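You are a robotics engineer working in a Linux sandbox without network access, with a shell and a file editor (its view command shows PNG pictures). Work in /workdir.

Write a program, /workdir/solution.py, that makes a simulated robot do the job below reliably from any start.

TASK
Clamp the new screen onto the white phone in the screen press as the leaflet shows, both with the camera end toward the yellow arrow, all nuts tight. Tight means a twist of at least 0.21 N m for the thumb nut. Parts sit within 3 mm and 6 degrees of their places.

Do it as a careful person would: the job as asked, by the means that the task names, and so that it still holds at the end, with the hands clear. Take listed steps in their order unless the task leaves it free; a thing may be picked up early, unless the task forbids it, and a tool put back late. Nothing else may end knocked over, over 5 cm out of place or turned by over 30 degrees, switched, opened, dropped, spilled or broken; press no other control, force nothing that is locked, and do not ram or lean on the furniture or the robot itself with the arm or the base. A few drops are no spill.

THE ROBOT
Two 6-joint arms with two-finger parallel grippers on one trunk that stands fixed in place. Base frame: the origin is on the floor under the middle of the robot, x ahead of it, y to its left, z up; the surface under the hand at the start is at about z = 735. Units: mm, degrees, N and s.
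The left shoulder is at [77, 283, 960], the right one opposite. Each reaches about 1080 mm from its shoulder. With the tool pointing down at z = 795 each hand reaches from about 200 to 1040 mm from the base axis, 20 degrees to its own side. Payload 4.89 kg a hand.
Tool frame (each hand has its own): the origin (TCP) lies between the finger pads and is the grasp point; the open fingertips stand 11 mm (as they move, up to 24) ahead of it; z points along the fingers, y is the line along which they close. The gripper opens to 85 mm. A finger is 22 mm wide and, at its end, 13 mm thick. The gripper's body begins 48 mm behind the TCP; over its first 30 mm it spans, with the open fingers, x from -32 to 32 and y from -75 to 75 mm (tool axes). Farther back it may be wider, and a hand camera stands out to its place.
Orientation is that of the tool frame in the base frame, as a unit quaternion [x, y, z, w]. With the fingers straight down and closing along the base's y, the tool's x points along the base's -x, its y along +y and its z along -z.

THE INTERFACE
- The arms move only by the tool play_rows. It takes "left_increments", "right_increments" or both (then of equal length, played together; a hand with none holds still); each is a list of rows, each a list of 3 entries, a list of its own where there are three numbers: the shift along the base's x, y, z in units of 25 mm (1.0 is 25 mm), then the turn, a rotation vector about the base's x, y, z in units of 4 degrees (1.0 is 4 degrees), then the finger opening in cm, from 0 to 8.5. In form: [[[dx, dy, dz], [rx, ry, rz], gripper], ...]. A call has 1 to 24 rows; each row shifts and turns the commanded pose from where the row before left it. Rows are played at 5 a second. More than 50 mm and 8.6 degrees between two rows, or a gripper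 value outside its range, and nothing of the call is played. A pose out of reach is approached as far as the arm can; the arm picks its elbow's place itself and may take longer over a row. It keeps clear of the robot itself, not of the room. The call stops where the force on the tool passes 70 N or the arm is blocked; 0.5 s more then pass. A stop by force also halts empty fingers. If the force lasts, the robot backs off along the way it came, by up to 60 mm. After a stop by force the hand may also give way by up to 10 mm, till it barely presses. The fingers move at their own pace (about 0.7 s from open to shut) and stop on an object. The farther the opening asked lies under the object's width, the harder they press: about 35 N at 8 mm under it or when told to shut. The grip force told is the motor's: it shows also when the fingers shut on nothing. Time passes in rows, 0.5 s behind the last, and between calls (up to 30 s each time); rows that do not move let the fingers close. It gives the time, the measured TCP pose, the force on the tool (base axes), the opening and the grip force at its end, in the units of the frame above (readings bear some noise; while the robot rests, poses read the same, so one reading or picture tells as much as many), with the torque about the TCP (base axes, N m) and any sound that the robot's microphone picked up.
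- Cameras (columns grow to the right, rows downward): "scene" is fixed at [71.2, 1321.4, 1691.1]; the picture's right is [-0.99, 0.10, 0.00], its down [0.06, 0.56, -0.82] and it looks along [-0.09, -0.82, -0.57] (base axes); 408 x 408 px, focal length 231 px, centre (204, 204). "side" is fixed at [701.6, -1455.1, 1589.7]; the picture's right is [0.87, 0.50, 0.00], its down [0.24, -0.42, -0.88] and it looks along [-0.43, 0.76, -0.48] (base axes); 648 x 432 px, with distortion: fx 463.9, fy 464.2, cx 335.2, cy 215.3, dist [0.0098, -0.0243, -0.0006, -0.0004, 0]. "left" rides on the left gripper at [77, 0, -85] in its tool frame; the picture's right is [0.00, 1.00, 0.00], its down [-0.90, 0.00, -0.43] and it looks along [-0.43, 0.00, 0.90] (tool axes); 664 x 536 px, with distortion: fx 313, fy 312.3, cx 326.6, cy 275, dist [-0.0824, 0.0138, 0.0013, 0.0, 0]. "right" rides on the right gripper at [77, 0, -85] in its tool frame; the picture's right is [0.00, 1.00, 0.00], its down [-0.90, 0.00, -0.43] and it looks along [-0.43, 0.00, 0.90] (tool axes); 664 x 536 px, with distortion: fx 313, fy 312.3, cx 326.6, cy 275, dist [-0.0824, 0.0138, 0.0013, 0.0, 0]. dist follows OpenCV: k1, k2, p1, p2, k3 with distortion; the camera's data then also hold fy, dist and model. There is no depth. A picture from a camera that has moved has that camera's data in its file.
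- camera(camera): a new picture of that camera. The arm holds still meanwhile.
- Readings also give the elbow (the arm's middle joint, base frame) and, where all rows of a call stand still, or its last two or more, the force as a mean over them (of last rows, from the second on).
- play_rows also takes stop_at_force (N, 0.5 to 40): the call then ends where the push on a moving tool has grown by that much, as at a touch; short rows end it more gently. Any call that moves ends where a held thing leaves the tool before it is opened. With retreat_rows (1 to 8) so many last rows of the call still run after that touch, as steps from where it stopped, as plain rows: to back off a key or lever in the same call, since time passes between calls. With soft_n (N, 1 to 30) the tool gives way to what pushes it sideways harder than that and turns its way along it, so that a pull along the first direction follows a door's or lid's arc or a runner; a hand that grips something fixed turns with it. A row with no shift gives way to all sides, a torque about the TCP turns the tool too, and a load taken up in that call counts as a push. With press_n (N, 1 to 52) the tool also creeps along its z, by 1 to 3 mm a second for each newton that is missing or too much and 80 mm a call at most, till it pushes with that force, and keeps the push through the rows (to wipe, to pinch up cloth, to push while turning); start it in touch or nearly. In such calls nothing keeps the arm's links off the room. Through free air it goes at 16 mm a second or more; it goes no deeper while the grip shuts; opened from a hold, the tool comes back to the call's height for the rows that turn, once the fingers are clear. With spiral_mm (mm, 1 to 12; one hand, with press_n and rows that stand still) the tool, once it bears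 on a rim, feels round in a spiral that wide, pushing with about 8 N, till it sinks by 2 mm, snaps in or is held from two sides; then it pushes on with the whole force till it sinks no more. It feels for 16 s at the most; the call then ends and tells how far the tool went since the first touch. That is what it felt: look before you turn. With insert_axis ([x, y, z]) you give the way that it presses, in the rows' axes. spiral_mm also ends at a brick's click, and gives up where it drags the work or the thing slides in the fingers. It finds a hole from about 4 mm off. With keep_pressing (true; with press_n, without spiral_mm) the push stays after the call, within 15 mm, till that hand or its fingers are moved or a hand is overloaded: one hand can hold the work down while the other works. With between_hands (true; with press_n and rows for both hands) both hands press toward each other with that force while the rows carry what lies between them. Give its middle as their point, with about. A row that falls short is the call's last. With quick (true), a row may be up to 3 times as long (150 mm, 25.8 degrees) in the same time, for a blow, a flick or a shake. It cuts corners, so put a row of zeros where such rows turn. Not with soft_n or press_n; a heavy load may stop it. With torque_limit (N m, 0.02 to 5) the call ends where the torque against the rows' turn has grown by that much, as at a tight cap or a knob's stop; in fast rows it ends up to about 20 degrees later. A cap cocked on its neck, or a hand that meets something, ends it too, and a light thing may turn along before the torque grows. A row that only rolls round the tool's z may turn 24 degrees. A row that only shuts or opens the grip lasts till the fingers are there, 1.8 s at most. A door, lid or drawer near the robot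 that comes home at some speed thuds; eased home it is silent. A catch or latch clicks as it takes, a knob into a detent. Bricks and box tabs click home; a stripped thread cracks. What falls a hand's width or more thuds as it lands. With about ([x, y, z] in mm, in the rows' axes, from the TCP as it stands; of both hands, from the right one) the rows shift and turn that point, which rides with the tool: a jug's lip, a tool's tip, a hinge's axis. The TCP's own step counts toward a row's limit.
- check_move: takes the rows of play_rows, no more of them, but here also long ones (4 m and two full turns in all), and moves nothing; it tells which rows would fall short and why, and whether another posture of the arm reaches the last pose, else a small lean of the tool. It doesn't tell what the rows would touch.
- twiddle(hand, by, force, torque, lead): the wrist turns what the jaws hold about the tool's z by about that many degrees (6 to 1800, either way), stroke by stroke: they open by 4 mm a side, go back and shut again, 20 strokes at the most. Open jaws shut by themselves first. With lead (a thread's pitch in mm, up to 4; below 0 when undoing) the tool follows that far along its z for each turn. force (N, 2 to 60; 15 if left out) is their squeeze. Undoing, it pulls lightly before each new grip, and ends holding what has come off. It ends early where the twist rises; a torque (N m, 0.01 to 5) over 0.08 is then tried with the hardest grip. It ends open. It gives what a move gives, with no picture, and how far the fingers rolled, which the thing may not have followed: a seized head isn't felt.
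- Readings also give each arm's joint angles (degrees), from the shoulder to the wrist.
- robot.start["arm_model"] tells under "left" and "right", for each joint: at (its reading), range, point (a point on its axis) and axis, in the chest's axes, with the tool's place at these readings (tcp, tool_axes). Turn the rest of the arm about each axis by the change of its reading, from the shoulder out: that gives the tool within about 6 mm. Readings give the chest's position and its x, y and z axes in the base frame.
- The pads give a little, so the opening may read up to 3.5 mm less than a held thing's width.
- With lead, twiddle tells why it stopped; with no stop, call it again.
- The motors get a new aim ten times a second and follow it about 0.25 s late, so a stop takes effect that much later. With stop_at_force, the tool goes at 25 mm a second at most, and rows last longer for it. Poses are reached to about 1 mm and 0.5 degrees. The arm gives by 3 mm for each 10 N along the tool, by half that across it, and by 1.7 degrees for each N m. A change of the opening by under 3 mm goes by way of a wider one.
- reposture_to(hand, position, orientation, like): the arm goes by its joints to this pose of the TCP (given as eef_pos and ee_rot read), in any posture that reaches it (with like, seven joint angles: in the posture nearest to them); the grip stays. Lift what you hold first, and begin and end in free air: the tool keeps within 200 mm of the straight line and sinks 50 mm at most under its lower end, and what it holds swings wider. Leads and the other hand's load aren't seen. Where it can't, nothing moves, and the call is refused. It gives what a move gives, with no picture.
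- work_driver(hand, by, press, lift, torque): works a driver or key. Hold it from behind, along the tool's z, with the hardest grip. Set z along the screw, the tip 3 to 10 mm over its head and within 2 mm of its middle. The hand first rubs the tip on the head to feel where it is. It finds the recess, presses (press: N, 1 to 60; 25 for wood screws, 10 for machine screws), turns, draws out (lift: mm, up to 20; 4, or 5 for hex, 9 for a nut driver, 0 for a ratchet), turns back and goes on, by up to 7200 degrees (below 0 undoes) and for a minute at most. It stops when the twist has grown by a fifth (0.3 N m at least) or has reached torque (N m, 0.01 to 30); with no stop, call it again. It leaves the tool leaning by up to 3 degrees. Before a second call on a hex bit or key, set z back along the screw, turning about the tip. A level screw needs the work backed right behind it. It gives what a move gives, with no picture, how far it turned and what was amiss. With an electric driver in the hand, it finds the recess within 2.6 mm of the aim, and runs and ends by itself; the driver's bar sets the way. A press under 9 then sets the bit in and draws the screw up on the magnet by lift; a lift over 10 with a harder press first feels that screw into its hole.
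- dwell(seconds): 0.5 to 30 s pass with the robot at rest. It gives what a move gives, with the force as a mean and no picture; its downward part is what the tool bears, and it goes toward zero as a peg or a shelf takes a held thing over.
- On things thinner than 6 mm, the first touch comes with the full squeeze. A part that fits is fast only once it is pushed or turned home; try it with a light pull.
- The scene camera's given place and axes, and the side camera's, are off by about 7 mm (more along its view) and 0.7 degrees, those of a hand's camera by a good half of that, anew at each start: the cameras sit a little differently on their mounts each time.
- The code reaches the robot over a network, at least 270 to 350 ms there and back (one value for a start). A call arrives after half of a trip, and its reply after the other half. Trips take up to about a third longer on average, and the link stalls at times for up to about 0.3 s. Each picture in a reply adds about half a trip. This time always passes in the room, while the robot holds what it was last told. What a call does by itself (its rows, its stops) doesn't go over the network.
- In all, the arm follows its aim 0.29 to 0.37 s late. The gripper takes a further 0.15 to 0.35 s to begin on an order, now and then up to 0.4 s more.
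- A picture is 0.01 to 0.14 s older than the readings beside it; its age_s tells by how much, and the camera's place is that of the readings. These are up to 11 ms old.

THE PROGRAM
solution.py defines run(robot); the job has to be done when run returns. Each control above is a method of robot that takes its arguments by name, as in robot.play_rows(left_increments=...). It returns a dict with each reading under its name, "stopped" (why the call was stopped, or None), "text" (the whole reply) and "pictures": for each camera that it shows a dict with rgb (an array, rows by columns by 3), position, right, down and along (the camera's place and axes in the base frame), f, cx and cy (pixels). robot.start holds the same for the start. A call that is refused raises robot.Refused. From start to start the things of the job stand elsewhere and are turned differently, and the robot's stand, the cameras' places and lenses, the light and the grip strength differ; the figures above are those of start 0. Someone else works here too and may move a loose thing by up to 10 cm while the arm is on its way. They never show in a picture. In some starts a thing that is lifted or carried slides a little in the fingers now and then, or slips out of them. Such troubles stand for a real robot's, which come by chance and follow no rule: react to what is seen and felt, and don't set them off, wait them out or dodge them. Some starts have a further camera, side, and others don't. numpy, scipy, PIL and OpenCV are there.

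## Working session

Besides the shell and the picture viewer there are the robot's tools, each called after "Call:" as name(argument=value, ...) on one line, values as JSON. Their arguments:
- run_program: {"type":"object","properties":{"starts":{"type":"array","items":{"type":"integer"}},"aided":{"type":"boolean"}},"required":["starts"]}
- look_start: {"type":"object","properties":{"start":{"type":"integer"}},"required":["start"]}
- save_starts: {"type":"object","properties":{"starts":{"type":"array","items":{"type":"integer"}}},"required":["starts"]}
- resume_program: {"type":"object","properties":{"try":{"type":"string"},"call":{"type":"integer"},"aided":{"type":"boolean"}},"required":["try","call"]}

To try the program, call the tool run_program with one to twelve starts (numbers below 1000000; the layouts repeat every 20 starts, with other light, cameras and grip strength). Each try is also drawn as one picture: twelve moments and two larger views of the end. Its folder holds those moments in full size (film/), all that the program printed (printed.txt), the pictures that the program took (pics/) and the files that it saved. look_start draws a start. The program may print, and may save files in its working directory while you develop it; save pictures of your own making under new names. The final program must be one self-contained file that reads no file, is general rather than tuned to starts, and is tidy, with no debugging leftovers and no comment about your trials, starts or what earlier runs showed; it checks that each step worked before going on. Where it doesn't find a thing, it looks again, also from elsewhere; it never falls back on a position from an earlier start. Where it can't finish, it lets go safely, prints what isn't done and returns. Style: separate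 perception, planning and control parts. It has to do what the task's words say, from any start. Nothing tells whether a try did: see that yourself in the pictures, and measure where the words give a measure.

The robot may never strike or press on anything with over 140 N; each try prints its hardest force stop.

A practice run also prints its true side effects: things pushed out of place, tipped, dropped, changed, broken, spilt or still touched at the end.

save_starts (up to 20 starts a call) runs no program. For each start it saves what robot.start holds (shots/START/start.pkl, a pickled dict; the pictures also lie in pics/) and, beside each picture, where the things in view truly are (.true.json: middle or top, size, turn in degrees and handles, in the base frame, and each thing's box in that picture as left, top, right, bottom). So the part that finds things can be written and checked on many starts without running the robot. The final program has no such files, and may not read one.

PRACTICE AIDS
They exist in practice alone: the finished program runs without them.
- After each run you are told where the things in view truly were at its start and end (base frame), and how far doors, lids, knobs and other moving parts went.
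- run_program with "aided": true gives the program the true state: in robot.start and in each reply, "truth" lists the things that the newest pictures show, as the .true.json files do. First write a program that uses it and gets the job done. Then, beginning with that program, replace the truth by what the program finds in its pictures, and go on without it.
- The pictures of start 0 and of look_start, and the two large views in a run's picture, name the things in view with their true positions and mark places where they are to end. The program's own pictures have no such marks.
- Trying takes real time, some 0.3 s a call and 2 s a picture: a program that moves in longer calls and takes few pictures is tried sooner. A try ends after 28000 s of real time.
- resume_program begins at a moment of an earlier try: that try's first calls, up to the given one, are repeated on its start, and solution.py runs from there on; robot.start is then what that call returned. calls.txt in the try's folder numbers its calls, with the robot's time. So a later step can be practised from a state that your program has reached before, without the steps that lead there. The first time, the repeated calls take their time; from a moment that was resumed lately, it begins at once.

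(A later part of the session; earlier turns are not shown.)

Call:
run_program(starts=[144,145,147,148,149,150,152,154,155,156,157,158])

```text
start 144: the program ran to its end; ended at 1659 s after 573 calls; force stops 0; side effects: none; picture: runs/027_start144/film.png
truly, at the start (base frame, mm): screen press base middle [395.0, -38.0, 774.0], turned -97.0 degrees; red rubber bed middle [555.0, 130.0, 747.0], turned -90.0 degrees; white phone body middle [586.0, 34.0, 747.0], turned -63.0 degrees; new screen middle [349.0, 125.0, 746.0], turned 93.0 degrees; yellow rubber pad middle [603.0, -251.0, 744.0], turned -33.0 degrees; pressure plate middle [400.0, -259.0, 742.0], turned 99.0 degrees; cross bar middle [374.0, 161.0, 741.0], turned -85.0 degrees; cross bar middle [375.0, 113.0, 741.0], turned -90.0 degrees; rubber buffer middle [562.0, 188.0, 743.0], turned 136.0 degrees; rubber buffer middle [432.0, -174.0, 743.0], turned -69.0 degrees; rubber buffer middle [306.0, -254.0, 743.0], turned 77.0 degrees; rubber buffer middle [333.0, 64.0, 743.0], turned 12.0 degrees; thumb nut middle [535.0, -94.0, 744.0], turned -98.0 degrees; thumb nut middle [511.0, -284.0, 744.0], turned 98.0 degrees; thumb nut middle [365.0, -181.0, 744.0], turned 21.0 degrees; thumb nut middle [259.0, -48.0, 743.0], turned 148.0 degrees
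truly, at the end (base frame, mm): screen press base middle [394.0, -38.0, 774.0], turned -98.0 degrees; red rubber bed middle [394.0, -38.0, 753.0], turned -98.0 degrees; white phone body middle [394.0, -38.0, 757.0], turned -98.0 degrees; new screen middle [394.0, -38.0, 761.0], turned -98.0 degrees; yellow rubber pad middle [395.0, -38.0, 765.0], turned -97.0 degrees; pressure plate middle [394.0, -38.0, 772.0], turned 82.0 degrees; cross bar middle [358.0, -34.0, 781.0], turned -7.0 degrees; cross bar middle [429.0, -43.0, 781.0], turned -7.0 degrees; rubber buffer middle [365.0, 12.0, 791.0], turned 113.0 degrees; rubber buffer middle [353.0, -79.0, 792.0], turned -48.0 degrees; rubber buffer middle [424.0, -88.0, 791.0], turned 103.0 degrees; rubber buffer middle [435.0, 3.0, 791.0], turned 5.0 degrees; thumb nut middle [353.0, -79.0, 805.0], turned -100.0 degrees; thumb nut middle [424.0, -88.0, 804.0], turned -40.0 degrees; thumb nut middle [436.0, 3.0, 804.0], turned -99.0 degrees; thumb nut middle [365.0, 12.0, 804.0], turned 16.0 degrees
Setback with the screen: the fingers did not close on the screen
The screen is clamped onto the phone and all four nuts are tight.

start 145: the program ran to its end; ended at 1866 s after 652 calls; force stops 0; side effects: none; picture: runs/027_start145/film.png
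truly, at the start (base frame, mm): screen press base middle [377.0, -50.0, 774.0], turned -90.0 degrees; red rubber bed middle [555.0, 130.0, 747.0], turned -90.0 degrees; white phone body middle [554.0, 44.0, 747.0], turned -98.0 degrees; new screen middle [555.0, -50.0, 745.0], turned -90.0 degrees; yellow rubber pad middle [601.0, -73.0, 748.0], turned -87.0 degrees; pressure plate middle [638.0, -252.0, 742.0], turned -164.0 degrees; cross bar middle [348.0, 200.0, 741.0], turned 140.0 degrees; cross bar middle [407.0, 83.0, 741.0], turned 79.0 degrees; rubber buffer middle [272.0, 171.0, 743.0], turned -41.0 degrees; rubber buffer middle [353.0, -184.0, 743.0], turned -3.0 degrees; rubber buffer middle [304.0, 75.0, 743.0], turned 31.0 degrees; rubber buffer middle [439.0, 197.0, 743.0], turned -142.0 degrees; thumb nut middle [434.0, -198.0, 744.0], turned -112.0 degrees; thumb nut middle [307.0, -219.0, 744.0], turned 173.0 degrees; thumb nut middle [370.0, -240.0, 744.0], turned 155.0 degrees; thumb nut middle [508.0, -116.0, 744.0], turned 87.0 degrees
truly, at the end (base frame, mm): screen press base middle [377.0, -50.0, 774.0], turned -90.0 degrees; red rubber bed middle [376.0, -50.0, 753.0], turned -90.0 degrees; white phone body middle [377.0, -50.0, 757.0], turned -90.0 degrees; new screen middle [376.0, -50.0, 761.0], turned -90.0 degrees; yellow rubber pad middle [377.0, -50.0, 765.0], turned -90.0 degrees; pressure plate middle [376.0, -50.0, 772.0], turned 90.0 degrees; cross bar middle [341.0, -50.0, 781.0], turned -180.0 degrees; cross bar middle [412.0, -50.0, 781.0], turned 180.0 degrees; rubber buffer middle [341.0, -5.0, 791.0], turned 40.0 degrees; rubber buffer middle [412.0, -4.0, 791.0], turned -6.0 degrees; rubber buffer middle [341.0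, -96.0, 792.0], turned 44.0 degrees; rubber buffer middle [412.0, -96.0, 791.0], turned -157.0 degrees; thumb nut middle [413.0, -4.0, 804.0], turned 154.0 degrees; thumb nut middle [341.0, -96.0, 805.0], turned 157.0 degrees; thumb nut middle [341.0, -4.0, 804.0], turned 3.0 degrees; thumb nut middle [413.0, -96.0, 804.0], turned 69.0 degrees
Setback with the pressure plate: the pressure plate slipped out of the fingers
Setback with the thumb nut: the thumb nut is not seen in the fingers
Setback with the thumb nut: the fingers did not close on the thumb nut
The screen is clamped onto the phone and all four nuts are tight.

start 147: the program ran to its end; ended at 1721 s after 549 calls; force stops 0; side effects: none; picture: runs/027_start147/film.png
truly, at the start (base frame, mm): screen press base middle [377.0, 0.0, 774.0], turned -90.0 degrees; red rubber bed middle [555.0, 180.0, 747.0], turned -90.0 degrees; white phone body middle [555.0, 90.0, 747.0], turned -90.0 degrees; new screen middle [555.0, 0.0, 745.0], turned -90.0 degrees; yellow rubber pad middle [542.0, -50.0, 748.0], turned 143.0 degrees; pressure plate middle [530.0, -170.0, 749.0], turned -83.0 degrees; cross bar middle [383.0, 216.0, 741.0], turned -84.0 degrees; cross bar middle [343.0, 133.0, 741.0], turned -119.0 degrees; rubber buffer middle [263.0, 49.0, 743.0], turned 136.0 degrees; rubber buffer middle [395.0, -192.0, 743.0], turned 5.0 degrees; rubber buffer middle [432.0, 154.0, 743.0], turned 140.0 degrees; rubber buffer middle [488.0, 241.0, 743.0], turned -69.0 degrees; thumb nut middle [298.0, -221.0, 744.0], turned 166.0 degrees; thumb nut middle [416.0, -141.0, 744.0], turned -137.0 degrees; thumb nut middle [344.0, -151.0, 744.0], turned 8.0 degrees; thumb nut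 middle [634.0, -91.0, 744.0], turned -100.0 degrees
truly, at the end (base frame, mm): screen press base middle [377.0, 0.0, 774.0], turned -90.0 degrees; red rubber bed middle [377.0, 0.0, 753.0], turned -90.0 degrees; white phone body middle [376.0, 0.0, 757.0], turned -90.0 degrees; new screen middle [377.0, 0.0, 761.0], turned -90.0 degrees; yellow rubber pad middle [377.0, 0.0, 765.0], turned 90.0 degrees; pressure plate middle [377.0, 0.0, 772.0], turned -90.0 degrees; cross bar middle [412.0, 0.0, 781.0], turned 1.0 degrees; cross bar middle [340.0, -1.0, 781.0], turned -180.0 degrees; rubber buffer middle [341.0, 45.0, 791.0], turned -165.0 degrees; rubber buffer middle [412.0, -46.0, 791.0], turned 20.0 degrees; rubber buffer middle [412.0, 46.0, 791.0], turned 140.0 degrees; rubber buffer middle [340.0, -46.0, 792.0], turned -70.0 degrees; thumb nut middle [412.0, -46.0, 804.0], turned 107.0 degrees; thumb nut middle [340.0, -46.0, 805.0], turned -123.0 degrees; thumb nut middle [413.0, 46.0, 804.0], turned -121.0 degrees; thumb nut middle [341.0, 46.0, 804.0], turned 137.0 degrees
The screen is clamped onto the phone and all four nuts are tight.

start 148: the program ran to its end; ended at 1868 s after 654 calls; force stops 0; side effects: none; picture: runs/027_start148/film.png
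truly, at the start (base frame, mm): screen press base middle [322.0, -13.0, 774.0], turned 94.0 degrees; red rubber bed middle [505.0, 178.0, 747.0], turned -89.0 degrees; white phone body middle [489.0, 96.0, 747.0], turned -87.0 degrees; new screen middle [505.0, 0.0, 745.0], turned -90.0 degrees; yellow rubber pad middle [511.0, -46.0, 748.0], turned -13.0 degrees; pressure plate middle [524.0, -200.0, 749.0], turned -128.0 degrees; cross bar middle [358.0, 149.0, 741.0], turned -173.0 degrees; cross bar middle [229.0, 219.0, 741.0], turned -6.0 degrees; rubber buffer middle [427.0, -139.0, 743.0], turned -145.0 degrees; rubber buffer middle [235.0, 119.0, 743.0], turned 8.0 degrees; rubber buffer middle [311.0, 195.0, 743.0], turned 129.0 degrees; rubber buffer middle [494.0, 234.0, 743.0], turned -63.0 degrees; thumb nut middle [249.0, -119.0, 744.0], turned -28.0 degrees; thumb nut middle [393.0, -210.0, 744.0], turned 69.0 degrees; thumb nut middle [317.0, -211.0, 744.0], turned -16.0 degrees; thumb nut middle [343.0, -140.0, 744.0], turned 87.0 degrees
truly, at the end (base frame, mm): screen press base middle [322.0, -13.0, 774.0], turned 94.0 degrees; red rubber bed middle [322.0, -12.0, 753.0], turned -86.0 degrees; white phone body middle [322.0, -13.0, 757.0], turned 94.0 degrees; new screen middle [322.0, -13.0, 761.0], turned 94.0 degrees; yellow rubber pad middle [322.0, -13.0, 765.0], turned 94.0 degrees; pressure plate middle [322.0, -13.0, 772.0], turned -86.0 degrees; cross bar middle [287.0, -15.0, 781.0], turned -177.0 degrees; cross bar middle [357.0, -10.0, 781.0], turned 4.0 degrees; rubber buffer middle [289.0, -61.0, 791.0], turned -158.0 degrees; rubber buffer middle [283.0, 30.0, 791.0], turned -48.0 degrees; rubber buffer middle [354.0,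 36.0, 792.0], turned 116.0 degrees; rubber buffer middle [361.0, -56.0, 791.0], turned -45.0 degrees; thumb nut middle [361.0, -56.0, 804.0], turned -156.0 degrees; thumb nut middle [283.0, 31.0, 804.0], turned -9.0 degrees; thumb nut middle [355.0, 35.0, 805.0], turned -13.0 degrees; thumb nut middle [289.0, -61.0, 804.0], turned -48.0 degrees
Setback with the cross bar: the cross bar does not come up
The screen is clamped onto the phone and all four nuts are tight.

start 149: the program ran to its end; ended at 1667 s after 552 calls; force stops 0; side effects: none; picture: runs/027_start149/film.png
truly, at the start (base frame, mm): screen press base middle [377.0, 50.0, 774.0], turned -90.0 degrees; red rubber bed middle [555.0, 230.0, 747.0], turned -90.0 degrees; white phone body middle [581.0, 151.0, 747.0], turned -90.0 degrees; new screen middle [555.0, 50.0, 745.0], turned -90.0 degrees; yellow rubber pad middle [545.0, -5.0, 748.0], turned 45.0 degrees; pressure plate middle [534.0, -120.0, 749.0], turned -90.0 degrees; cross bar middle [367.0, 286.0, 741.0], turned 85.0 degrees; cross bar middle [371.0, 227.0, 741.0], turned -78.0 degrees; rubber buffer middle [319.0, -117.0, 743.0], turned -33.0 degrees; rubber buffer middle [465.0, 157.0, 743.0], turned 180.0 degrees; rubber buffer middle [469.0, 244.0, 743.0], turned 14.0 degrees; rubber buffer middle [374.0, 165.0, 743.0], turned -78.0 degrees; thumb nut middle [650.0, -108.0, 743.0], turned 84.0 degrees; thumb nut middle [382.0, -135.0, 744.0], turned 33.0 degrees; thumb nut middle [392.0, -67.0, 744.0], turned -113.0 degrees; thumb nut middle [343.0, -66.0, 744.0], turned -86.0 degrees
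truly, at the end (base frame, mm): screen press base middle [376.0, 51.0, 774.0], turned -90.0 degrees; red rubber bed middle [376.0, 50.0, 753.0], turned -91.0 degrees; white phone body middle [376.0, 51.0, 757.0], turned -91.0 degrees; new screen middle [376.0, 51.0, 761.0], turned -91.0 degrees; yellow rubber pad middle [376.0, 51.0, 765.0], turned 89.0 degrees; pressure plate middle [376.0, 50.0, 772.0], turned -90.0 degrees; cross bar middle [340.0, 50.0, 781.0], turned -1.0 degrees; cross bar middle [413.0, 51.0, 781.0], turned 180.0 degrees; rubber buffer middle [412.0, 5.0, 791.0], turned -31.0 degrees; rubber buffer middle [339.0, 5.0, 792.0], turned 137.0 degrees; rubber buffer middle [340.0, 97.0, 791.0], turned -1.0 degrees; rubber buffer middle [413.0, 96.0, 791.0], turned -74.0 degrees; thumb nut middle [341.0, 97.0, 804.0], turned -177.0 degrees; thumb nut middle [412.0, 4.0, 804.0], turned -22.0 degrees; thumb nut middle [413.0, 96.0, 804.0], turned 125.0 degrees; thumb nut middle [340.0, 5.0, 805.0], turned -90.0 degrees
The screen is clamped onto the phone and all four nuts are tight.

start 150: the program ran to its end; ended at 1895 s after 640 calls; force stops 0; side effects: none; picture: runs/027_start150/film.png
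truly, at the start (base frame, mm): screen press base middle [412.0, -8.0, 774.0], turned -89.0 degrees; red rubber bed middle [405.0, 222.0, 747.0], turned -3.0 degrees; white phone body middle [544.0, 120.0, 745.0], turned 92.0 degrees; new screen middle [605.0, 0.0, 745.0], turned -90.0 degrees; yellow rubber pad middle [606.0, -17.0, 748.0], turned 104.0 degrees; pressure plate middle [662.0, -244.0, 745.0], turned 27.0 degrees; cross bar middle [424.0, 218.0, 741.0], turned -85.0 degrees; cross bar middle [637.0, 216.0, 741.0], turned -132.0 degrees; rubber buffer middle [325.0, -109.0, 743.0], turned 45.0 degrees; rubber buffer middle [327.0, 110.0, 743.0], turned -126.0 degrees; rubber buffer middle [694.0, 65.0, 743.0], turned -145.0 degrees; rubber buffer middle [424.0, 117.0, 743.0], turned -118.0 degrees; thumb nut middle [513.0, -131.0, 744.0], turned -6.0 degrees; thumb nut middle [398.0, -130.0, 744.0], turned 98.0 degrees; thumb nut middle [592.0, -129.0, 744.0], turned 42.0 degrees; thumb nut middle [483.0, -191.0, 744.0], turned -111.0 degrees
truly, at the end (base frame, mm): screen press base middle [412.0, -8.0, 774.0], turned -89.0 degrees; red rubber bed middle [412.0, -8.0, 753.0], turned -89.0 degrees; white phone body middle [412.0, -8.0, 757.0], turned -89.0 degrees; new screen middle [412.0, -8.0, 761.0], turned -89.0 degrees; yellow rubber pad middle [412.0, -8.0, 765.0], turned 91.0 degrees; pressure plate middle [412.0, -8.0, 772.0], turned 91.0 degrees; cross bar middle [447.0, -7.0, 781.0], turned 1.0 degrees; cross bar middle [376.0, -8.0, 781.0], turned -180.0 degrees; rubber buffer middle [448.0, -53.0, 791.0], turned 114.0 degrees; rubber buffer middle [376.0, -55.0, 792.0], turned -150.0 degrees; rubber buffer middle [374.0, 37.0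, 791.0], turned -86.0 degrees; rubber buffer middle [447.0, 39.0, 791.0], turned -133.0 degrees; thumb nut middle [376.0, -55.0, 805.0], turned -18.0 degrees; thumb nut middle [447.0, 38.0, 804.0], turned -47.0 degrees; thumb nut middle [375.0, 37.0, 804.0], turned -44.0 degrees; thumb nut middle [448.0, -54.0, 804.0], turned 150.0 degrees
Setback with the yellow pad: the yellow pad slipped out of the fingers
Setback with the buffer: the fingers did not close on the buffer
Setback with the thumb nut: the thumb nut is not seen in the fingers
The screen is clamped onto the phone and all four nuts are tight.

start 152: the program ran to its end; ended at 1636 s after 530 calls; force stops 0; side effects: none; picture: runs/027_start152/film.png
truly, at the start (base frame, mm): screen press base middle [427.0, 0.0, 774.0], turned -90.0 degrees; red rubber bed middle [418.0, 218.0, 746.0], turned -158.0 degrees; white phone body middle [624.0, 135.0, 746.0], turned 70.0 degrees; new screen middle [605.0, 0.0, 745.0], turned -90.0 degrees; yellow rubber pad middle [596.0, -63.0, 748.0], turned -62.0 degrees; pressure plate middle [515.0, -175.0, 746.0], turned -83.0 degrees; cross bar middle [413.0, 199.0, 741.0], turned -90.0 degrees; cross bar middle [412.0, 147.0, 741.0], turned -90.0 degrees; rubber buffer middle [351.0, 96.0, 743.0], turned -85.0 degrees; rubber buffer middle [312.0, 146.0, 743.0], turned 36.0 degrees; rubber buffer middle [508.0, 184.0, 743.0], turned -87.0 degrees; rubber buffer middle [609.0, 209.0, 743.0], turned -100.0 degrees; thumb nut middle [355.0, -162.0, 744.0], turned -180.0 degrees; thumb nut middle [403.0, -127.0, 744.0], turned -168.0 degrees; thumb nut middle [652.0, -232.0, 744.0], turned -16.0 degrees; thumb nut middle [346.0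, -231.0, 744.0], turned -46.0 degrees
truly, at the end (base frame, mm): screen press base middle [427.0, 0.0, 774.0], turned -90.0 degrees; red rubber bed middle [427.0, 0.0, 753.0], turned 90.0 degrees; white phone body middle [427.0, 0.0, 757.0], turned -90.0 degrees; new screen middle [427.0, 0.0, 761.0], turned -90.0 degrees; yellow rubber pad middle [426.0, 0.0, 765.0], turned -90.0 degrees; pressure plate middle [426.0, 0.0, 772.0], turned -90.0 degrees; cross bar middle [391.0, 1.0, 781.0], turned 180.0 degrees; cross bar middle [463.0, 1.0, 781.0], turned -180.0 degrees; rubber buffer middle [462.0, -45.0, 791.0], turned -105.0 degrees; rubber buffer middle [390.0, 46.0, 791.0], turned -9.0 degrees; rubber buffer middle [462.0, 47.0, 791.0], turned -107.0 degrees; rubber buffer middle [391.0, -45.0, 792.0], turned -131.0 degrees; thumb nut middle [463.0, -46.0, 804.0], turned 63.0 degrees; thumb nut middle [463.0, 46.0, 804.0], turned 62.0 degrees; thumb nut middle [391.0, -46.0, 805.0], turned -51.0 degrees; thumb nut middle [391.0, 46.0, 804.0], turned 92.0 degrees
The screen is clamped onto the phone and all four nuts are tight.

start 154: the program ran to its end; ended at 1553 s after 470 calls; force stops 0; side effects: none; picture: runs/027_start154/film.png
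truly, at the start (base frame, mm): screen press base middle [332.0, -9.0, 774.0], turned -87.0 degrees; red rubber bed middle [402.0, 180.0, 744.0], turned -136.0 degrees; white phone body middle [531.0, 36.0, 749.0], turned 174.0 degrees; new screen middle [505.0, 0.0, 745.0], turned -90.0 degrees; yellow rubber pad middle [505.0, -82.0, 747.0], turned -90.0 degrees; pressure plate middle [569.0, -251.0, 745.0], turned 5.0 degrees; cross bar middle [382.0, 234.0, 741.0], turned 92.0 degrees; cross bar middle [275.0, 119.0, 741.0], turned -73.0 degrees; rubber buffer middle [253.0, 173.0, 743.0], turned 180.0 degrees; rubber buffer middle [276.0, 209.0, 743.0], turned -103.0 degrees; rubber buffer middle [590.0, 190.0, 743.0], turned 63.0 degrees; rubber buffer middle [320.0, -135.0, 743.0], turned 162.0 degrees; thumb nut middle [500.0, -222.0, 744.0], turned 45.0 degrees; thumb nut middle [348.0, -185.0, 744.0], turned 63.0 degrees; thumb nut middle [489.0, -163.0, 744.0], turned -5.0 degrees; thumb nut middle [407.0, -122.0, 744.0], turned -109.0 degrees
truly, at the end (base frame, mm): screen press base middle [332.0, -9.0, 774.0], turned -87.0 degrees; red rubber bed middle [332.0, -9.0, 753.0], turned -87.0 degrees; white phone body middle [332.0, -9.0, 758.0], turned -87.0 degrees; new screen middle [332.0, -9.0, 762.0], turned -87.0 degrees; yellow rubber pad middle [332.0, -9.0, 765.0], turned -87.0 degrees; pressure plate middle [333.0, -9.0, 772.0], turned 93.0 degrees; cross bar middle [297.0, -12.0, 782.0], turned 3.0 degrees; cross bar middle [368.0, -7.0, 781.0], turned -177.0 degrees; rubber buffer middle [370.0, -53.0, 791.0], turned 140.0 degrees; rubber buffer middle [299.0, -57.0, 792.0], turned -105.0 degrees; rubber buffer middle [294.0, 34.0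, 792.0], turned -54.0 degrees; rubber buffer middle [366.0, 39.0, 791.0], turned 164.0 degrees; thumb nut middle [370.0, -53.0, 804.0], turned -22.0 degrees; thumb nut middle [298.0, -57.0, 805.0], turned 60.0 degrees; thumb nut middle [294.0, 35.0, 805.0], turned -92.0 degrees; thumb nut middle [366.0, 39.0, 804.0], turned 72.0 degrees
The screen is clamped onto the phone and all four nuts are tight.

start 155: the program ran to its end; ended at 1657 s after 512 calls; force stops 0; side effects: none; picture: runs/027_start155/film.png
truly, at the start (base frame, mm): screen press base middle [327.0, 0.0, 774.0], turned -90.0 degrees; red rubber bed middle [495.0, 185.0, 747.0], turned -88.0 degrees; white phone body middle [547.0, 55.0, 748.0], turned 79.0 degrees; new screen middle [505.0, 0.0, 745.0], turned -90.0 degrees; yellow rubber pad middle [535.0, -66.0, 745.0], turned -96.0 degrees; pressure plate middle [524.0, -163.0, 749.0], turned -81.0 degrees; cross bar middle [323.0, 109.0, 741.0], turned -78.0 degrees; cross bar middle [349.0, 175.0, 741.0], turned -79.0 degrees; rubber buffer middle [451.0, 104.0, 743.0], turned -141.0 degrees; rubber buffer middle [259.0, 178.0, 743.0], turned -104.0 degrees; rubber buffer middle [593.0, 124.0, 743.0], turned -179.0 degrees; thumb nut middle [320.0, -110.0, 744.0], turned 50.0 degrees; thumb nut middle [330.0, -208.0, 744.0], turned 38.0 degrees; thumb nut middle [409.0, -207.0, 744.0], turned -7.0 degrees; thumb nut middle [394.0, -145.0, 744.0], turned 95.0 degrees; leaflet middle [744.0, 7.0, 868.0], turned -86.0 degrees
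truly, at the end (base frame, mm): screen press base middle [327.0, 0.0, 774.0], turned -90.0 degrees; red rubber bed middle [326.0, 0.0, 753.0], turned -90.0 degrees; white phone body middle [327.0, 0.0, 757.0], turned -90.0 degrees; new screen middle [327.0, 0.0, 761.0], turned -90.0 degrees; yellow rubber pad middle [326.0, 0.0, 765.0], turned -90.0 degrees; pressure plate middle [326.0, 0.0, 772.0], turned -90.0 degrees; cross bar middle [362.0, 0.0, 781.0], turned 0.0 degrees; cross bar middle [290.0, 1.0, 781.0], turned 0.0 degrees; rubber buffer middle [290.0, -46.0, 792.0], turned -83.0 degrees; rubber buffer middle [362.0, 46.0, 791.0], turned -76.0 degrees; rubber buffer middle [290.0, 46.0, 791.0], turned -117.0 degrees; thumb nut middle [291.0, 46.0, 804.0], turned -98.0 degrees; thumb nut middle [290.0, -46.0, 804.0], turned 39.0 degrees; thumb nut middle [362.0, -46.0, 804.0], turned -111.0 degrees; thumb nut middle [363.0, 46.0, 804.0], turned -8.0 degrees; brown mailer right front ear middle [272.0, -772.0, 738.0], turned to -0.0 degrees (shut 90.0, open 0.0)
truly, parts that move: brown mailer right front ear turns from 90 (shut) to 0 (open) degrees: -0 at the start, -0 to -0 on the way, -0 at the end
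Setback with the pressure plate: the pressure plate slipped out of the fingers
The screen is clamped onto the phone and all four nuts are tight.

start 156: the program ran to its end; ended at 1522 s after 441 calls; force stops 0; side effects: none; picture: runs/027_start156/film.png
truly, at the start (base frame, mm): screen press base middle [370.0, -37.0, 774.0], turned -86.0 degrees; red rubber bed middle [543.0, 122.0, 747.0], turned -91.0 degrees; white phone body middle [568.0, -26.0, 748.0], turned 59.0 degrees; new screen middle [549.0, -57.0, 745.0], turned -95.0 degrees; yellow rubber pad middle [555.0, -140.0, 747.0], turned -90.0 degrees; pressure plate middle [570.0, -249.0, 749.0], turned -71.0 degrees; cross bar middle [414.0, 197.0, 741.0], turned -52.0 degrees; cross bar middle [308.0, 177.0, 741.0], turned 22.0 degrees; rubber buffer middle [507.0, 64.0, 743.0], turned 130.0 degrees; rubber buffer middle [321.0, 92.0, 743.0], turned -140.0 degrees; rubber buffer middle [427.0, 110.0, 743.0], turned -35.0 degrees; rubber buffer middle [600.0, 184.0, 743.0], turned 72.0 degrees; thumb nut middle [345.0, -152.0, 744.0], turned -106.0 degrees; thumb nut middle [392.0, -206.0, 744.0], turned 154.0 degrees; thumb nut middle [284.0, -180.0, 744.0], turned -88.0 degrees; thumb nut middle [339.0, -226.0, 744.0], turned -4.0 degrees
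truly, at the end (base frame, mm): screen press base middle [370.0, -37.0, 774.0], turned -86.0 degrees; red rubber bed middle [370.0, -37.0, 753.0], turned -86.0 degrees; white phone body middle [369.0, -37.0, 757.0], turned -85.0 degrees; new screen middle [370.0, -36.0, 761.0], turned -86.0 degrees; yellow rubber pad middle [370.0, -37.0, 765.0], turned -86.0 degrees; pressure plate middle [370.0, -36.0, 772.0], turned -86.0 degrees; cross bar middle [405.0, -33.0, 781.0], turned 5.0 degrees; cross bar middle [334.0, -39.0, 781.0], turned 4.0 degrees; rubber buffer middle [408.0, -80.0, 791.0], turned -152.0 degrees; rubber buffer middle [401.0, 12.0, 791.0], turned -139.0 degrees; rubber buffer middle [338.0, -86.0, 792.0], turned -47.0 degrees; rubber buffer middle [330.0, 6.0, 791.0], turned 61.0 degrees; thumb nut middle [402.0, 12.0, 804.0], turned 103.0 degrees; thumb nut middle [337.0, -85.0, 805.0], turned 165.0 degrees; thumb nut middle [330.0, 6.0, 804.0], turned 155.0 degrees; thumb nut middle [409.0, -80.0, 804.0], turned -97.0 degrees
The screen is clamped onto the phone and all four nuts are tight.

start 157: the program ran to its end; ended at 1757 s after 620 calls; force stops 0; side effects: none; picture: runs/027_start157/film.png
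truly, at the start (base frame, mm): screen press base middle [321.0, 3.0, 774.0], turned -87.0 degrees; red rubber bed middle [505.0, 180.0, 747.0], turned -90.0 degrees; white phone body middle [499.0, 100.0, 747.0], turned -88.0 degrees; new screen middle [505.0, 0.0, 745.0], turned -90.0 degrees; yellow rubber pad middle [481.0, -62.0, 748.0], turned 149.0 degrees; pressure plate middle [498.0, -190.0, 749.0], turned -82.0 degrees; cross bar middle [317.0, 238.0, 741.0], turned -62.0 degrees; cross bar middle [325.0, 163.0, 741.0], turned -90.0 degrees; rubber buffer middle [315.0, 118.0, 743.0], turned 1.0 degrees; rubber buffer middle [275.0, 121.0, 743.0], turned -176.0 degrees; rubber buffer middle [497.0, 254.0, 742.0], turned 151.0 degrees; thumb nut middle [270.0, -108.0, 744.0], turned 1.0 degrees; thumb nut middle [340.0, -160.0, 744.0], turned 8.0 degrees; leaflet middle [747.0, -68.0, 868.0], turned -95.0 degrees; label feeder middle [416.0, -335.0, 772.0], turned -90.0 degrees; address label middle [373.0, -335.0, 810.0], turned -90.0 degrees
truly, at the end (base frame, mm): screen press base middle [321.0, 3.0, 774.0], turned -87.0 degrees; red rubber bed middle [321.0, 3.0, 753.0], turned -87.0 degrees; white phone body middle [321.0, 3.0, 757.0], turned -87.0 degrees; new screen middle [321.0, 2.0, 761.0], turned -87.0 degrees; yellow rubber pad middle [321.0, 3.0, 765.0], turned 93.0 degrees; pressure plate middle [320.0, 3.0, 772.0], turned -87.0 degrees; cross bar middle [286.0, 0.0, 781.0], turned 4.0 degrees; cross bar middle [357.0, 5.0, 781.0], turned 3.0 degrees; rubber buffer middle [287.0, -45.0, 792.0], turned 5.0 degrees; rubber buffer middle [353.0, 51.0, 791.0], turned -158.0 degrees; rubber buffer middle [359.0, -41.0, 791.0], turned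 113.0 degrees; thumb nut middle [354.0, 51.0, 804.0], turned -89.0 degrees; thumb nut middle [359.0, -41.0, 804.0], turned -58.0 degrees; brown mailer right front ear middle [271.0, -772.0, 738.0], turned to -0.0 degrees (shut 90.0, open 0.0); mended green phone middle [300.0, -960.0, 743.0], turned -90.0 degrees; brown mailer right inner wall middle [352.0, -851.0, 738.0], turned to -0.0 degrees (shut 90.0, open 0.0)
truly, parts that move: brown mailer left inner wall turns from 90 (shut) to 0 (open) degrees: -0 at the start, -0 to -0 on the way, -0 at the end; brown mailer right front ear turns from 90 (shut) to 0 (open) degrees: -0 at the start, -0 to -0 on the way, -0 at the end; brown mailer right inner wall turns from 90 (shut) to 0 (open) degrees: -0 at the start, -0 to -0 on the way, -0 at the end
Setback with the thumb nut: the thumb nut slipped out of the fingers
The screen is clamped onto the phone and all four nuts are tight.

start 158: the program ran to its end; ended at 1822 s after 762 calls; force stops 1, the hardest at 70 N; side effects: none; picture: runs/027_start158/film.png
truly, at the start (base frame, mm): screen press base middle [325.0, 58.0, 774.0], turned 92.0 degrees; red rubber bed middle [493.0, 270.0, 745.0], turned -91.0 degrees; white phone body middle [560.0, 166.0, 745.0], turned -78.0 degrees; new screen middle [523.0, 99.0, 742.0], turned -88.0 degrees; yellow rubber pad middle [582.0, -128.0, 739.0], turned -15.0 degrees; pressure plate middle [354.0, -105.0, 742.0], turned -105.0 degrees; cross bar middle [394.0, 261.0, 741.0], turned -92.0 degrees; cross bar middle [331.0, 212.0, 741.0], turned -90.0 degrees; rubber buffer middle [276.0, 165.0, 743.0], turned -60.0 degrees; rubber buffer middle [538.0, -12.0, 743.0], turned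 -171.0 degrees; rubber buffer middle [590.0, 274.0, 743.0], turned -171.0 degrees; rubber buffer middle [440.0, 197.0, 743.0], turned -66.0 degrees; thumb nut middle [250.0, -62.0, 744.0], turned -132.0 degrees; thumb nut middle [344.0, -182.0, 744.0], turned 101.0 degrees; thumb nut middle [224.0, -202.0, 744.0], turned 134.0 degrees; thumb nut middle [471.0, -178.0, 744.0], turned -164.0 degrees
truly, at the end (base frame, mm): screen press base middle [325.0, 58.0, 774.0], turned 93.0 degrees; red rubber bed middle [325.0, 58.0, 753.0], turned -87.0 degrees; white phone body middle [325.0, 57.0, 759.0], turned 93.0 degrees; new screen middle [325.0, 58.0, 763.0], turned 93.0 degrees; yellow rubber pad middle [325.0, 58.0, 766.0], turned 93.0 degrees; pressure plate middle [325.0, 58.0, 774.0], turned -87.0 degrees; cross bar middle [361.0, 60.0, 783.0], turned -177.0 degrees; cross bar middle [289.0, 55.0, 783.0], turned -177.0 degrees; rubber buffer middle [291.0, 10.0, 793.0], turned -76.0 degrees; rubber buffer middle [287.0, 101.0, 793.0], turned -154.0 degrees; rubber buffer middle [363.0, 14.0, 793.0], turned 180.0 degrees; rubber buffer middle [358.0, 106.0, 793.0], turned -80.0 degrees; thumb nut middle [359.0, 105.0, 807.0], turned 113.0 degrees; thumb nut middle [291.0, 10.0, 807.0], turned -11.0 degrees; thumb nut middle [224.0, -202.0, 744.0], turned 134.0 degrees; thumb nut middle [287.0, 102.0, 807.0], turned 100.0 degrees
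Setback with the cross bar: the fingers did not close on the cross bar
Setback with the thumb nut: it is not to be found within reach
Setback with the thumb nut: it is not to be found within reach
Setback with the thumb nut: the fingers did not close on the thumb nut
Setback with the thumb nut: it is not to be found within reach
Setback with the thumb nut: it is not to be found within reach
Setback with the thumb nut: it is not to be found within reach
Setback with the thumb nut: it is not to be found within reach
Setback with the thumb nut: it is not to be found within reach
Stopped: no success with the thumb nut in 8 attempts. Not done: fit the thumb nut, tighten the nuts.
```

```bash
cd /workdir/runs/027_start158; grep -n "hardest\|70 N\|passe" log.txt | cut -c1-400; n=$(grep -n "== fit_nut" log.txt | tail -1 | cut -d: -f1); sed -n 1,8p log.txt | cut -c1-1500; sed -n "$n,\$p" log.txt | cut -c1-260 | head -90
```

```text
100:  [picked] #263 t=537.2 (325.1,262.3,770.1) y178.9 t0.2 F[-0.3 -0.4  0. ] w=20.0 g=19.6  ['stops so far: 1, the hardest at 70 N']
102:  [pushed [ 0.68  0.95 -0.51]] #269 t=550.2 (361.8,59.7,802.5) y92.4 t0.3 F[-5.3  0.6  7.7] w=20.0 g=19.9  ['stops so far: 1, the hardest at 70 N']
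108:  [down dz=[ 0.71  0.77 -0.26]] #280 t=573.5 (275.6,165.3,761.1) y135.0 t0.6 F[-0.8 -0.2  0. ] w=31.7 g=0.1  ['stops so far: 1, the hardest at 70 N']
109:  [picked] #282 t=577.3 (275.8,164.2,771.1) y135.3 t0.1 F[ 0.2  0.4 -0.2] w=17.9 g=20.5  ['stops so far: 1, the hardest at 70 N']
112:  [pushed [-0.35 -0.75 -0.89]] #292 t=594.6 (290.2,9.7,810.3) y122.1 t0.2 F[-0.8  1.3  7. ] w=17.9 g=19.9  ['stops so far: 1, the hardest at 70 N']
118:  [down dz=[ 0.16  0.34 -0.26]] #304 t=618.3 (440.2,197.0,761.1) y150.1 t0.1 F[ 0.6  0.1 -0.1] w=31.0 g=0.1  ['stops so far: 1, the hardest at 70 N']
119:  [picked] #306 t=622.0 (440.5,195.8,771.0) y150.1 t0.4 F[-0.8 -0.1  0.2] w=18.8 g=18.9  ['stops so far: 1, the hardest at 70 N']
121:  [pushed [-0.08 -0.4  -0.95]] #311 t=631.7 (359.1,104.2,810.4) y137.2 t0.2 F[-1.6  1.3  4.5] w=18.8 g=18.8  ['stops so far: 1, the hardest at 70 N']
127:  [down dz=[ 0.5   0.21 -0.36]] #322 t=653.1 (538.5,-11.8,761.2) y105.0 t0.2 F[-0.3 -0.1  0.4] w=30.7 g=0.0  ['stops so far: 1, the hardest at 70 N']
128:  [picked] #324 t=656.9 (538.4,-11.6,769.8) y105.0 t0.3 F[-0.1 -0.3 -0.2] w=18.8 g=19.6  ['stops so far: 1, the hardest at 70 N']
131:  [pushed [-0.75 -0.45 -1.18]] #334 t=674.8 (286.0,102.2,810.2) y122.5 t0.3 F[-0.7  0.9  4.2] w=18.8 g=20.2  ['stops so far: 1, the hardest at 70 N']
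137:  [down dz=[-0.43  0.43 -0.06]] #345 t=696.3 (590.2,273.7,760.9) y135.0 t0.3 F[-0.3 -0.2 -0.1] w=31.0 g=0.0  ['stops so far: 1, the hardest at 70 N']
138:  [picked] #347 t=700.3 (590.0,272.2,770.4) y135.0 t0.2 F[-0.2  0.3 -0.4] w=20.1 g=21.9  ['stops so far: 1, the hardest at 70 N']
140:  [pushed [ 0.75 -1.02  0.15]] #353 t=712.8 (363.2,11.6,811.2) y122.4 t0.1 F[-1.2  0.4  8.9] w=18.5 g=18.9  ['stops so far: 1, the hardest at 70 N']
146:  [down dz=[ 0.74  0.11 -0.15]] #366 t=737.6 (344.0,-181.5,760.6) y118.7 t0.1 F[-0.4  0.3 -0.5] w=39.0 g=0.0  ['stops so far: 1, the hardest at 70 N']
147:  [picked] #368 t=741.6 (343.9,-182.4,770.1) y118.7 t0.1 F[-0.6 -0.4 -0.6] w=26.1 g=24.5  ['stops so far: 1, the hardest at 70 N']
150:  [  touch10 left 8.4] #376 t=754.5 (290.8,10.4,829.1) y111.6 t0.4 F[-1.   1.6 -0.5] w=26.1 g=24.3 stopped in row 7 (left hand): the force on the tool changed  ['stops so far: 1, the hardest at 70 N']
151:  [pushed [-0.23  0.23  5.86]] #376 t=754.5 (290.8,10.4,829.1) y111.6 t0.4 F[-1.   1.6 -0.5] w=26.1 g=24.3 stopped in row 7 (left hand): the force on the tool changed  ['stops so far: 1, the hardest at 70 N']
152:  [twiddle 1541 0.08 T[0.02, 0.03, -0.01]] #377 t=820.4 (290.8,10.0,827.0) y-17.5 t0.6 F[ 0.1  0.  -0.1] w=39.4 g=0.2  ['stops so far: 1, the hardest at 70 N', 'fingers rolled: 1030.0', 'strokes: 7']
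153:  [twiddle 511 0.08 T[-0.01, 0.0, -0.02]] #378 t=861.0 (291.3,10.5,825.8) y12.2 t1.0 F[ 0.5 -0.2  0.5] w=39.4 g=0.1  ['stops so far: 1, the hardest at 70 N', 'fingers rolled: 511.0', 'strokes: 4']
159:  [down dz=[-0.36  0.05 -0.45]] #389 t=883.7 (249.6,-62.1,760.9) y174.4 t0.2 F[-0.4 -0.5  0.2] w=39.4 g=0.1  ['stops so far: 1, the hardest at 70 N']
160:  [picked] #391 t=887.6 (249.3,-61.9,769.5) y174.4 t0.2 F[-0.2  0.5 -0.2] w=27.6 g=23.4  ['stops so far: 1, the hardest at 70 N']
162:  [  touch10 left 8.7] #398 t=899.4 (358.5,105.3,829.1) y146.6 t0.1 F[-0.1 -0.3  0.7] w=27.6 g=23.1 stopped in row 8 (left hand): the force on the tool changed  ['stops so far: 1, the hardest at 70 N']
163:  [pushed [-0.07  0.    6.19]] #398 t=899.4 (358.5,105.3,829.1) y146.6 t0.1 F[-0.1 -0.3  0.7] w=27.6 g=23.1 stopped in row 8 (left hand): the force on the tool changed  ['stops so far: 1, the hardest at 70 N']
164:  [twiddle 1541 0.08 T[0.01, 0.03, -0.01]] #399 t=966.1 (359.5,105.4,826.7) y-3.1 t0.9 F[ 0.4 -0.7 -0.7] w=41.2 g=0.0  ['stops so far: 1, the hardest at 70 N', 'fingers rolled: 1050.0', 'strokes: 7']
165:  [twiddle 491 0.08 T[0.03, 0.01, 0.01]] #400 t=1007.4 (359.2,105.5,825.0) y46.3 t1.5 F[ 0.4  0.  -0.2] w=41.2 g=0.0  ['stops so far: 1, the hardest at 70 N', 'fingers rolled: 491.0', 'strokes: 4']
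171:  [down dz=[ 0.3  -0.33 -0.05]] #413 t=1030.2 (470.1,-178.3,760.5) y106.4 t0.0 F[ 0.  -0.6  0.7] w=38.6 g=0.1  ['stops so far: 1, the hardest at 70 N']
172:  [picked] #415 t=1033.9 (470.7,-178.6,770.2) y106.0 t0.3 F[ 0.7  0.  -1. ] w=28.0 g=23.6  ['stops so far: 1, the hardest at 70 N']
174:  [  touch10 left 8.4] #420 t=1043.3 (286.9,101.5,828.9) y109.8 t0.1 F[0.3 0.6 0.3] w=28.0 g=23.5 stopped in row 7 (left hand): the force on the tool changed  ['stops so far: 1, the hardest at 70 N']
175:  [pushed [-0.42  0.41  5.94]] #420 t=1043.3 (286.9,101.5,828.9) y109.8 t0.1 F[0.3 0.6 0.3] w=28.0 g=23.5 stopped in row 7 (left hand): the force on the tool changed  ['stops so far: 1, the hardest at 70 N']
176:  [twiddle 1541 0.08 T[0.01, 0.02, -0.02]] #421 t=1109.5 (287.0,102.1,827.1) y-9.6 t0.8 F[ 0.4 -0.4  0.1] w=41.8 g=0.0  ['stops so far: 1, the hardest at 70 N', 'fingers rolled: 1020.0', 'strokes: 7']
177:  [twiddle 521 0.08 T[0.02, 0.0, -0.02]] #422 t=1151.0 (287.0,102.2,825.1) y9.9 t0.9 F[ 0.9 -0.2  0.5] w=41.8 g=0.0  ['stops so far: 1, the hardest at 70 N', 'fingers rolled: 521.0', 'strokes: 4']
184:  [TAKE STOCK] #445 t=1188.5 (320.0,23.4,904.3) y-100.0 t20.1 F[-0.1 -0.1  0.3] w=85.2 g=0.0  ['stops so far: 1, the hardest at 70 N']
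192:  [TAKE STOCK] #487 t=1269.5 (319.9,21.6,904.7) y-100.3 t20.1 F[0.4 0.5 0.5] w=85.2 g=0.1  ['stops so far: 1, the hardest at 70 N']
203:  [down dz=[-0.69 -1.32  0.23]] #541 t=1386.2 (411.1,-169.4,762.7) y77.9 t30.1 F[1.1 0.4 1.1] w=38.5 g=0.1  ['stops so far: 1, the hardest at 70 N']
205:  [TAKE STOCK] #543 t=1390.7 (411.3,-169.2,762.6) y77.9 t30.2 F[-0.8 -0.4  0.3] w=38.8 g=0.0  ['stops so far: 1, the hardest at 70 N']
214:  [TAKE STOCK] #591 t=1482.3 (689.1,-32.0,857.6) y179.9 t22.8 F[-0.7 -0.4  1.7] w=38.7 g=0.1  ['stops so far: 1, the hardest at 70 N']
222:  [TAKE STOCK] #634 t=1558.7 (319.0,23.5,904.4) y-99.7 t20.1 F[-0.4  0.3 -0.5] w=85.3 g=0.1  ['stops so far: 1, the hardest at 70 N']
230:  [TAKE STOCK] #676 t=1639.0 (319.8,24.6,904.2) y-100.1 t19.9 F[-0.3  0.  -0.7] w=85.3 g=0.1  ['stops so far: 1, the hardest at 70 N']
238:  [TAKE STOCK] #718 t=1719.7 (319.1,22.7,904.3) y-100.0 t20.1 F[-0.1 -0.7 -0.8] w=85.3 g=0.0  ['stops so far: 1, the hardest at 70 N']
ARM left
== fit_part red bed #2 t=0.0
  silhouette thumb nut (127.6,240.6,43.4) y-150.4 t40.8 down=True q0.00 -> None
  survey left pic7 press (324.7,57.2,750.0) y-177.6 t0.0 mount [ 3.09 -5.66  5.66 -0.33  0.07 -0.4 ] unexpl 31
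      yellow (581.5,-128.5,741.0) y74.8 t0.1 q1.00; thumb  (249.8,-62.0,750.0) y-5.5 t1.4 q1.00; pressu (353.9,-105.2,746.0) y165.3 t0.0 q1.00; cross  (330.6,211.3,744.0) y0.5 t0.3 q1.00; screen (522.9,98.1,741.3) y2.0 t7.5 q0.99; thumb  (470.5,-178.7,750.0) y-1.9 t1.3 q0.99; red be (493.0,270.3,746.4) y179.2 t8.1 q0.98; buffer (275.6,163.9,748.1) y0.2 t0.3 q0.97; phone (559.9,165.3,746.4) y12.3 t6.4 q0.97; buffer (439.9,196.6,748.0) y0.1 t0.5 q0.96; thumb  (344.5,-182.4,750.0) y10.5 t0.7 q0.96; buffer (589.8,273.6,748.0) y0.1 t0.5 q0.95; buffer (538.4,-12.3,748.0) y0.1 t0.3 q0.94; cross  (393.3,260.6,744.0) y-2.0 t0.8 q0.65
  hover pic8 red bed (493.0,270.3,746.4) y179.2 t8.1 h-1 tilt8 Grasp c7.2
    glance pic8 n=14
  Grasp red bed (493.4,269.9,746.4) y179.3 t8.1 q0.98 h-1 [-0.    0.34 11.03] tilt2 open70 depth4.5 cost6.9
== fit_nut thumb nut #424 t=1153.1
  silhouette thumb nut (-36.8,-21.1,33.5) y-125.1 t28.4 down=False q0.00 -> None
  survey left pic74 press (324.7,57.1,750.0) y-177.4 t0.0 mount [ 3.09 -5.66  5.66 -0.33  0.07 -0.4 ] unexpl 33
      
!! SETBACK #445 pic74 q[0.48, 0.61, 0.41, 0.63] it is not to be found within reach
  [TAKE STOCK] #445 t=1188.5 (320.0,23.4,904.3) y-100.0 t20.1 F[-0.1 -0.1  0.3] w=85.2 g=0.0  ['stops so far: 1, the hardest at 70 N']
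  silhouette thumb nut (-39.6,17.3,20.5) y16.6 t58.5 down=True q0.00 -> None
  survey left pic81 press (324.7,57.2,750.0) y-177.4 t0.0 mount [ 3.09 -5.66  5.66 -0.33  0.07 -0.4 ] unexpl 31
      
  silhouette thumb nut (36.0,5.5,18.2) y-108.5 t77.3 down=True q0.00 -> None
  survey left pic88 press (324.7,57.0,750.0) y-177.5 t0.0 mount [ 3.09 -5.66  5.66 -0.33  0.07 -0.4 ] unexpl 45
      
!! SETBACK #487 pic88 q[0.47, 0.57, 0.47, 0.25] it is not to be found within reach
  [TAKE STOCK] #487 t=1269.5 (319.9,21.6,904.7) y-100.3 t20.1 F[0.4 0.5 0.5] w=85.2 g=0.1  ['stops so far: 1, the hardest at 70 N']
  silhouette thumb nut (43.7,24.2,18.3) y101.1 t88.2 down=False q0.01 -> None
  survey left pic95 press (324.7,57.2,750.0) y-177.4 t0.0 mount [ 3.09 -5.66  5.66 -0.33  0.07 -0.4 ] unexpl 33
      
  survey left pic102 press (324.7,57.0,750.0) y-177.4 t0.0 mount [ 3.09 -5.66  5.66 -0.33  0.07 -0.4 ] unexpl 38
      thumb  (283.7,355.2,758.3) y-1.0 t24.0 q0.60
  hover pic103 thumb nut (283.7,355.2,758.3) y-1.0 t24.0 h-7 tilt28 Grasp c11.8
    glance pic103 n=1
  hover pic104 thumb nut (409.5,-174.1,736.0) y5.9 t0.1 h-102 tilt30 Grasp c7.0
    glance pic104 n=1
  Grasp thumb nut (409.5,-174.1,736.0) y5.9 t0.1 q0.75 h-102 [ 8.36 -1.9  25.82] tilt30 open38 depth12.2 cost6.1
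  [down dz=[-0.69 -1.32  0.23]] #541 t=1386.2 (411.1,-169.4,762.7) y77.9 t30.1 F[1.1 0.4 1.1] w=38.5 g=0.1  ['stops so far: 1, the hardest at 70 N']
!! SETBACK #543 pic104 q[0.87, 0.24, 0.35, 0.25] the fingers did not close on the thumb nut
  [TAKE STOCK] #543 t=1390.7 (411.3,-169.2,762.6) y77.9 t30.2 F[-0.8 -0.4  0.3] w=38.8 g=0.0  ['stops so far: 1, the hardest at 70 N']
  silhouette thumb nut (34.4,5.8,18.8) y-113.3 t75.9 down=True q0.00 -> None
  survey left pic111 press (324.7,57.0,750.0) y-177.5 t0.0 mount [ 3.09 -5.66  5.66 -0.33  0.07 -0.4 ] unexpl 38
      
  survey left pic118 press (324.7,57.2,750.0) y-177.4 t0.0 mount [ 3.09 -5.66  5.66 -0.33  0.07 -0.4 ] unexpl 11
      thumb  (643.1,-32.2,754.9) y-0.0 t23.0 q0.61
  hover pic119 thumb nut (643.1,-32.2,754.9) y-0.0 t23.0 h-0 tilt23 Grasp c10.1
    glance pic119 n=0
!! SETBACK #591 pic119 q[0.13, 0.12, 0.2, 0.37] it is not to be found within reach
  [TAKE STOCK] #591 t=1482.3 (689.1,-32.0,857.6) y179.9 t22.8 F[-0.7 -0.4  1.7] w=38.7 g=0.1  ['stops so far: 1, the hardest at 70 N']
  silhouette thumb nut (-36.5,-16.3,29.0) y139.5 t43.8 down=False q0.00 -> None
  survey left pic126 press (324.7,57.2,750.0) y-177.4 t0.0 mount [ 3.09 -5.66  5.66 -0.33  0.07 -0.4 ] unexpl 31
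      
  silhouette thumb nut (39.8,5.8,19.8) y38.4 t82.2 down=True q0.00 -> None
  survey left pic133 press (324.5,56.9,750.0) y-177.4 t0.0 mount [ 3.09 -5.66  5.66 -0.33  0.07 -0.4 ] unexpl 38
      
!! SETBACK #634 pic133 q[0.61, 0.4, 0.58, 0.36] it is not to be found within reach
  [TAKE STOCK] #634 t=1558.7 (319.0,23.5,904.4) y-99.7 t20.1 F[-0.4  0.3 -0.5] w=85.3 g=0.1  ['stops so far: 1, the hardest at 70 N']
  silhouette thumb nut (38.0,24.0,1.4) y169.7 t20.1 down=True q0.01 -> None
  survey left pic140 press (324.7,57.3,750.0) y-177.4 t0.0 mount [ 3.09 -5.66  5.66 -0.33  0.07 -0.4 ] unexpl 33
      
  silhouette thumb nut (-34.6,-15.0,28.2) y-138.3 t50.7 down=True q0.00 -> None
  survey left pic147 press (324.6,57.1,750.0) y-177.4 t0.0 mount [ 3.09 -5.66  5.66 -0.33  0.07 -0.4 ] unexpl 33
      
!! SETBACK #676 pic147 q[0.48, 0.42, 0.61, 0.49] it is not to be found within reach
  [TAKE STOCK] #676 t=1639.0 (319.8,24.6,904.2) y-100.1 t19.9 F[-0.3  0.  -0.7] w=85.3 g=0.1  ['stops so far: 1, the hardest at 70 N']
  silhouette thumb nut (-36.7,-20.5,29.6) y-56.1 t44.9 down=False q0.00 -> None
  survey left pic154 press (324.7,57.1,750.0) y-177.4 t0.0 mount [ 3.09 -5.66  5.66 -0.33  0.07 -0.4 ] unexpl 33
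      
  silhouette thumb nut (40.5,22.5,23.7) y-80.3 t88.6 down=False q0.01 -> None
  survey left pic161 press (324.8,57.1,750.0) y-177.4 t0.0 mount [ 3.09 -5.66  5.66 -0.33  0.07 -0.4 ] unexpl 11
      
!! SETBACK #718 pic161 q[0.53, 0.56, 0.59, 0.6] it is not to be found within reach
  [TAKE STOCK] #718 t=1719.7 (319.1,22.7,904.3) y-100.0 t20.1 F[-0.1 -0.7 -0.8] w=85.3 g=0.0  ['stops so far: 1, the hardest at 70 N']
  silhouette thumb nut (-40.8,-2.8,14.5) y32.8 t49.1 down=True q0.00 -> None
  survey left pic168 press (324.7,57.3,750.0) y-177.4 t0.0 mount [ 3.09 -5.66  5.66 -0.33  0.07 -0.4 ] unexpl 24
      
  silhouette thumb nut (39.4,-2.0,2.0) y157.1 t53.0 down=True q0.00 -> None
  survey left pic175 press (324.5,57.0,750.0) y-177.4 t0.0 mount [ 3.09 -5.66  5.66 -0.33  0.07 -0.4 ] unexpl 38
      
!! SETBACK #760 pic175 q[0.72, 0.39, 0.56, 0.51] it is not to be found within reach
!! SETBACK #760 pic175 q[0.72, 0.39, 0.56, 0.51] no success with the thumb nut in 8 attempts
END 762 175 1822.2
```

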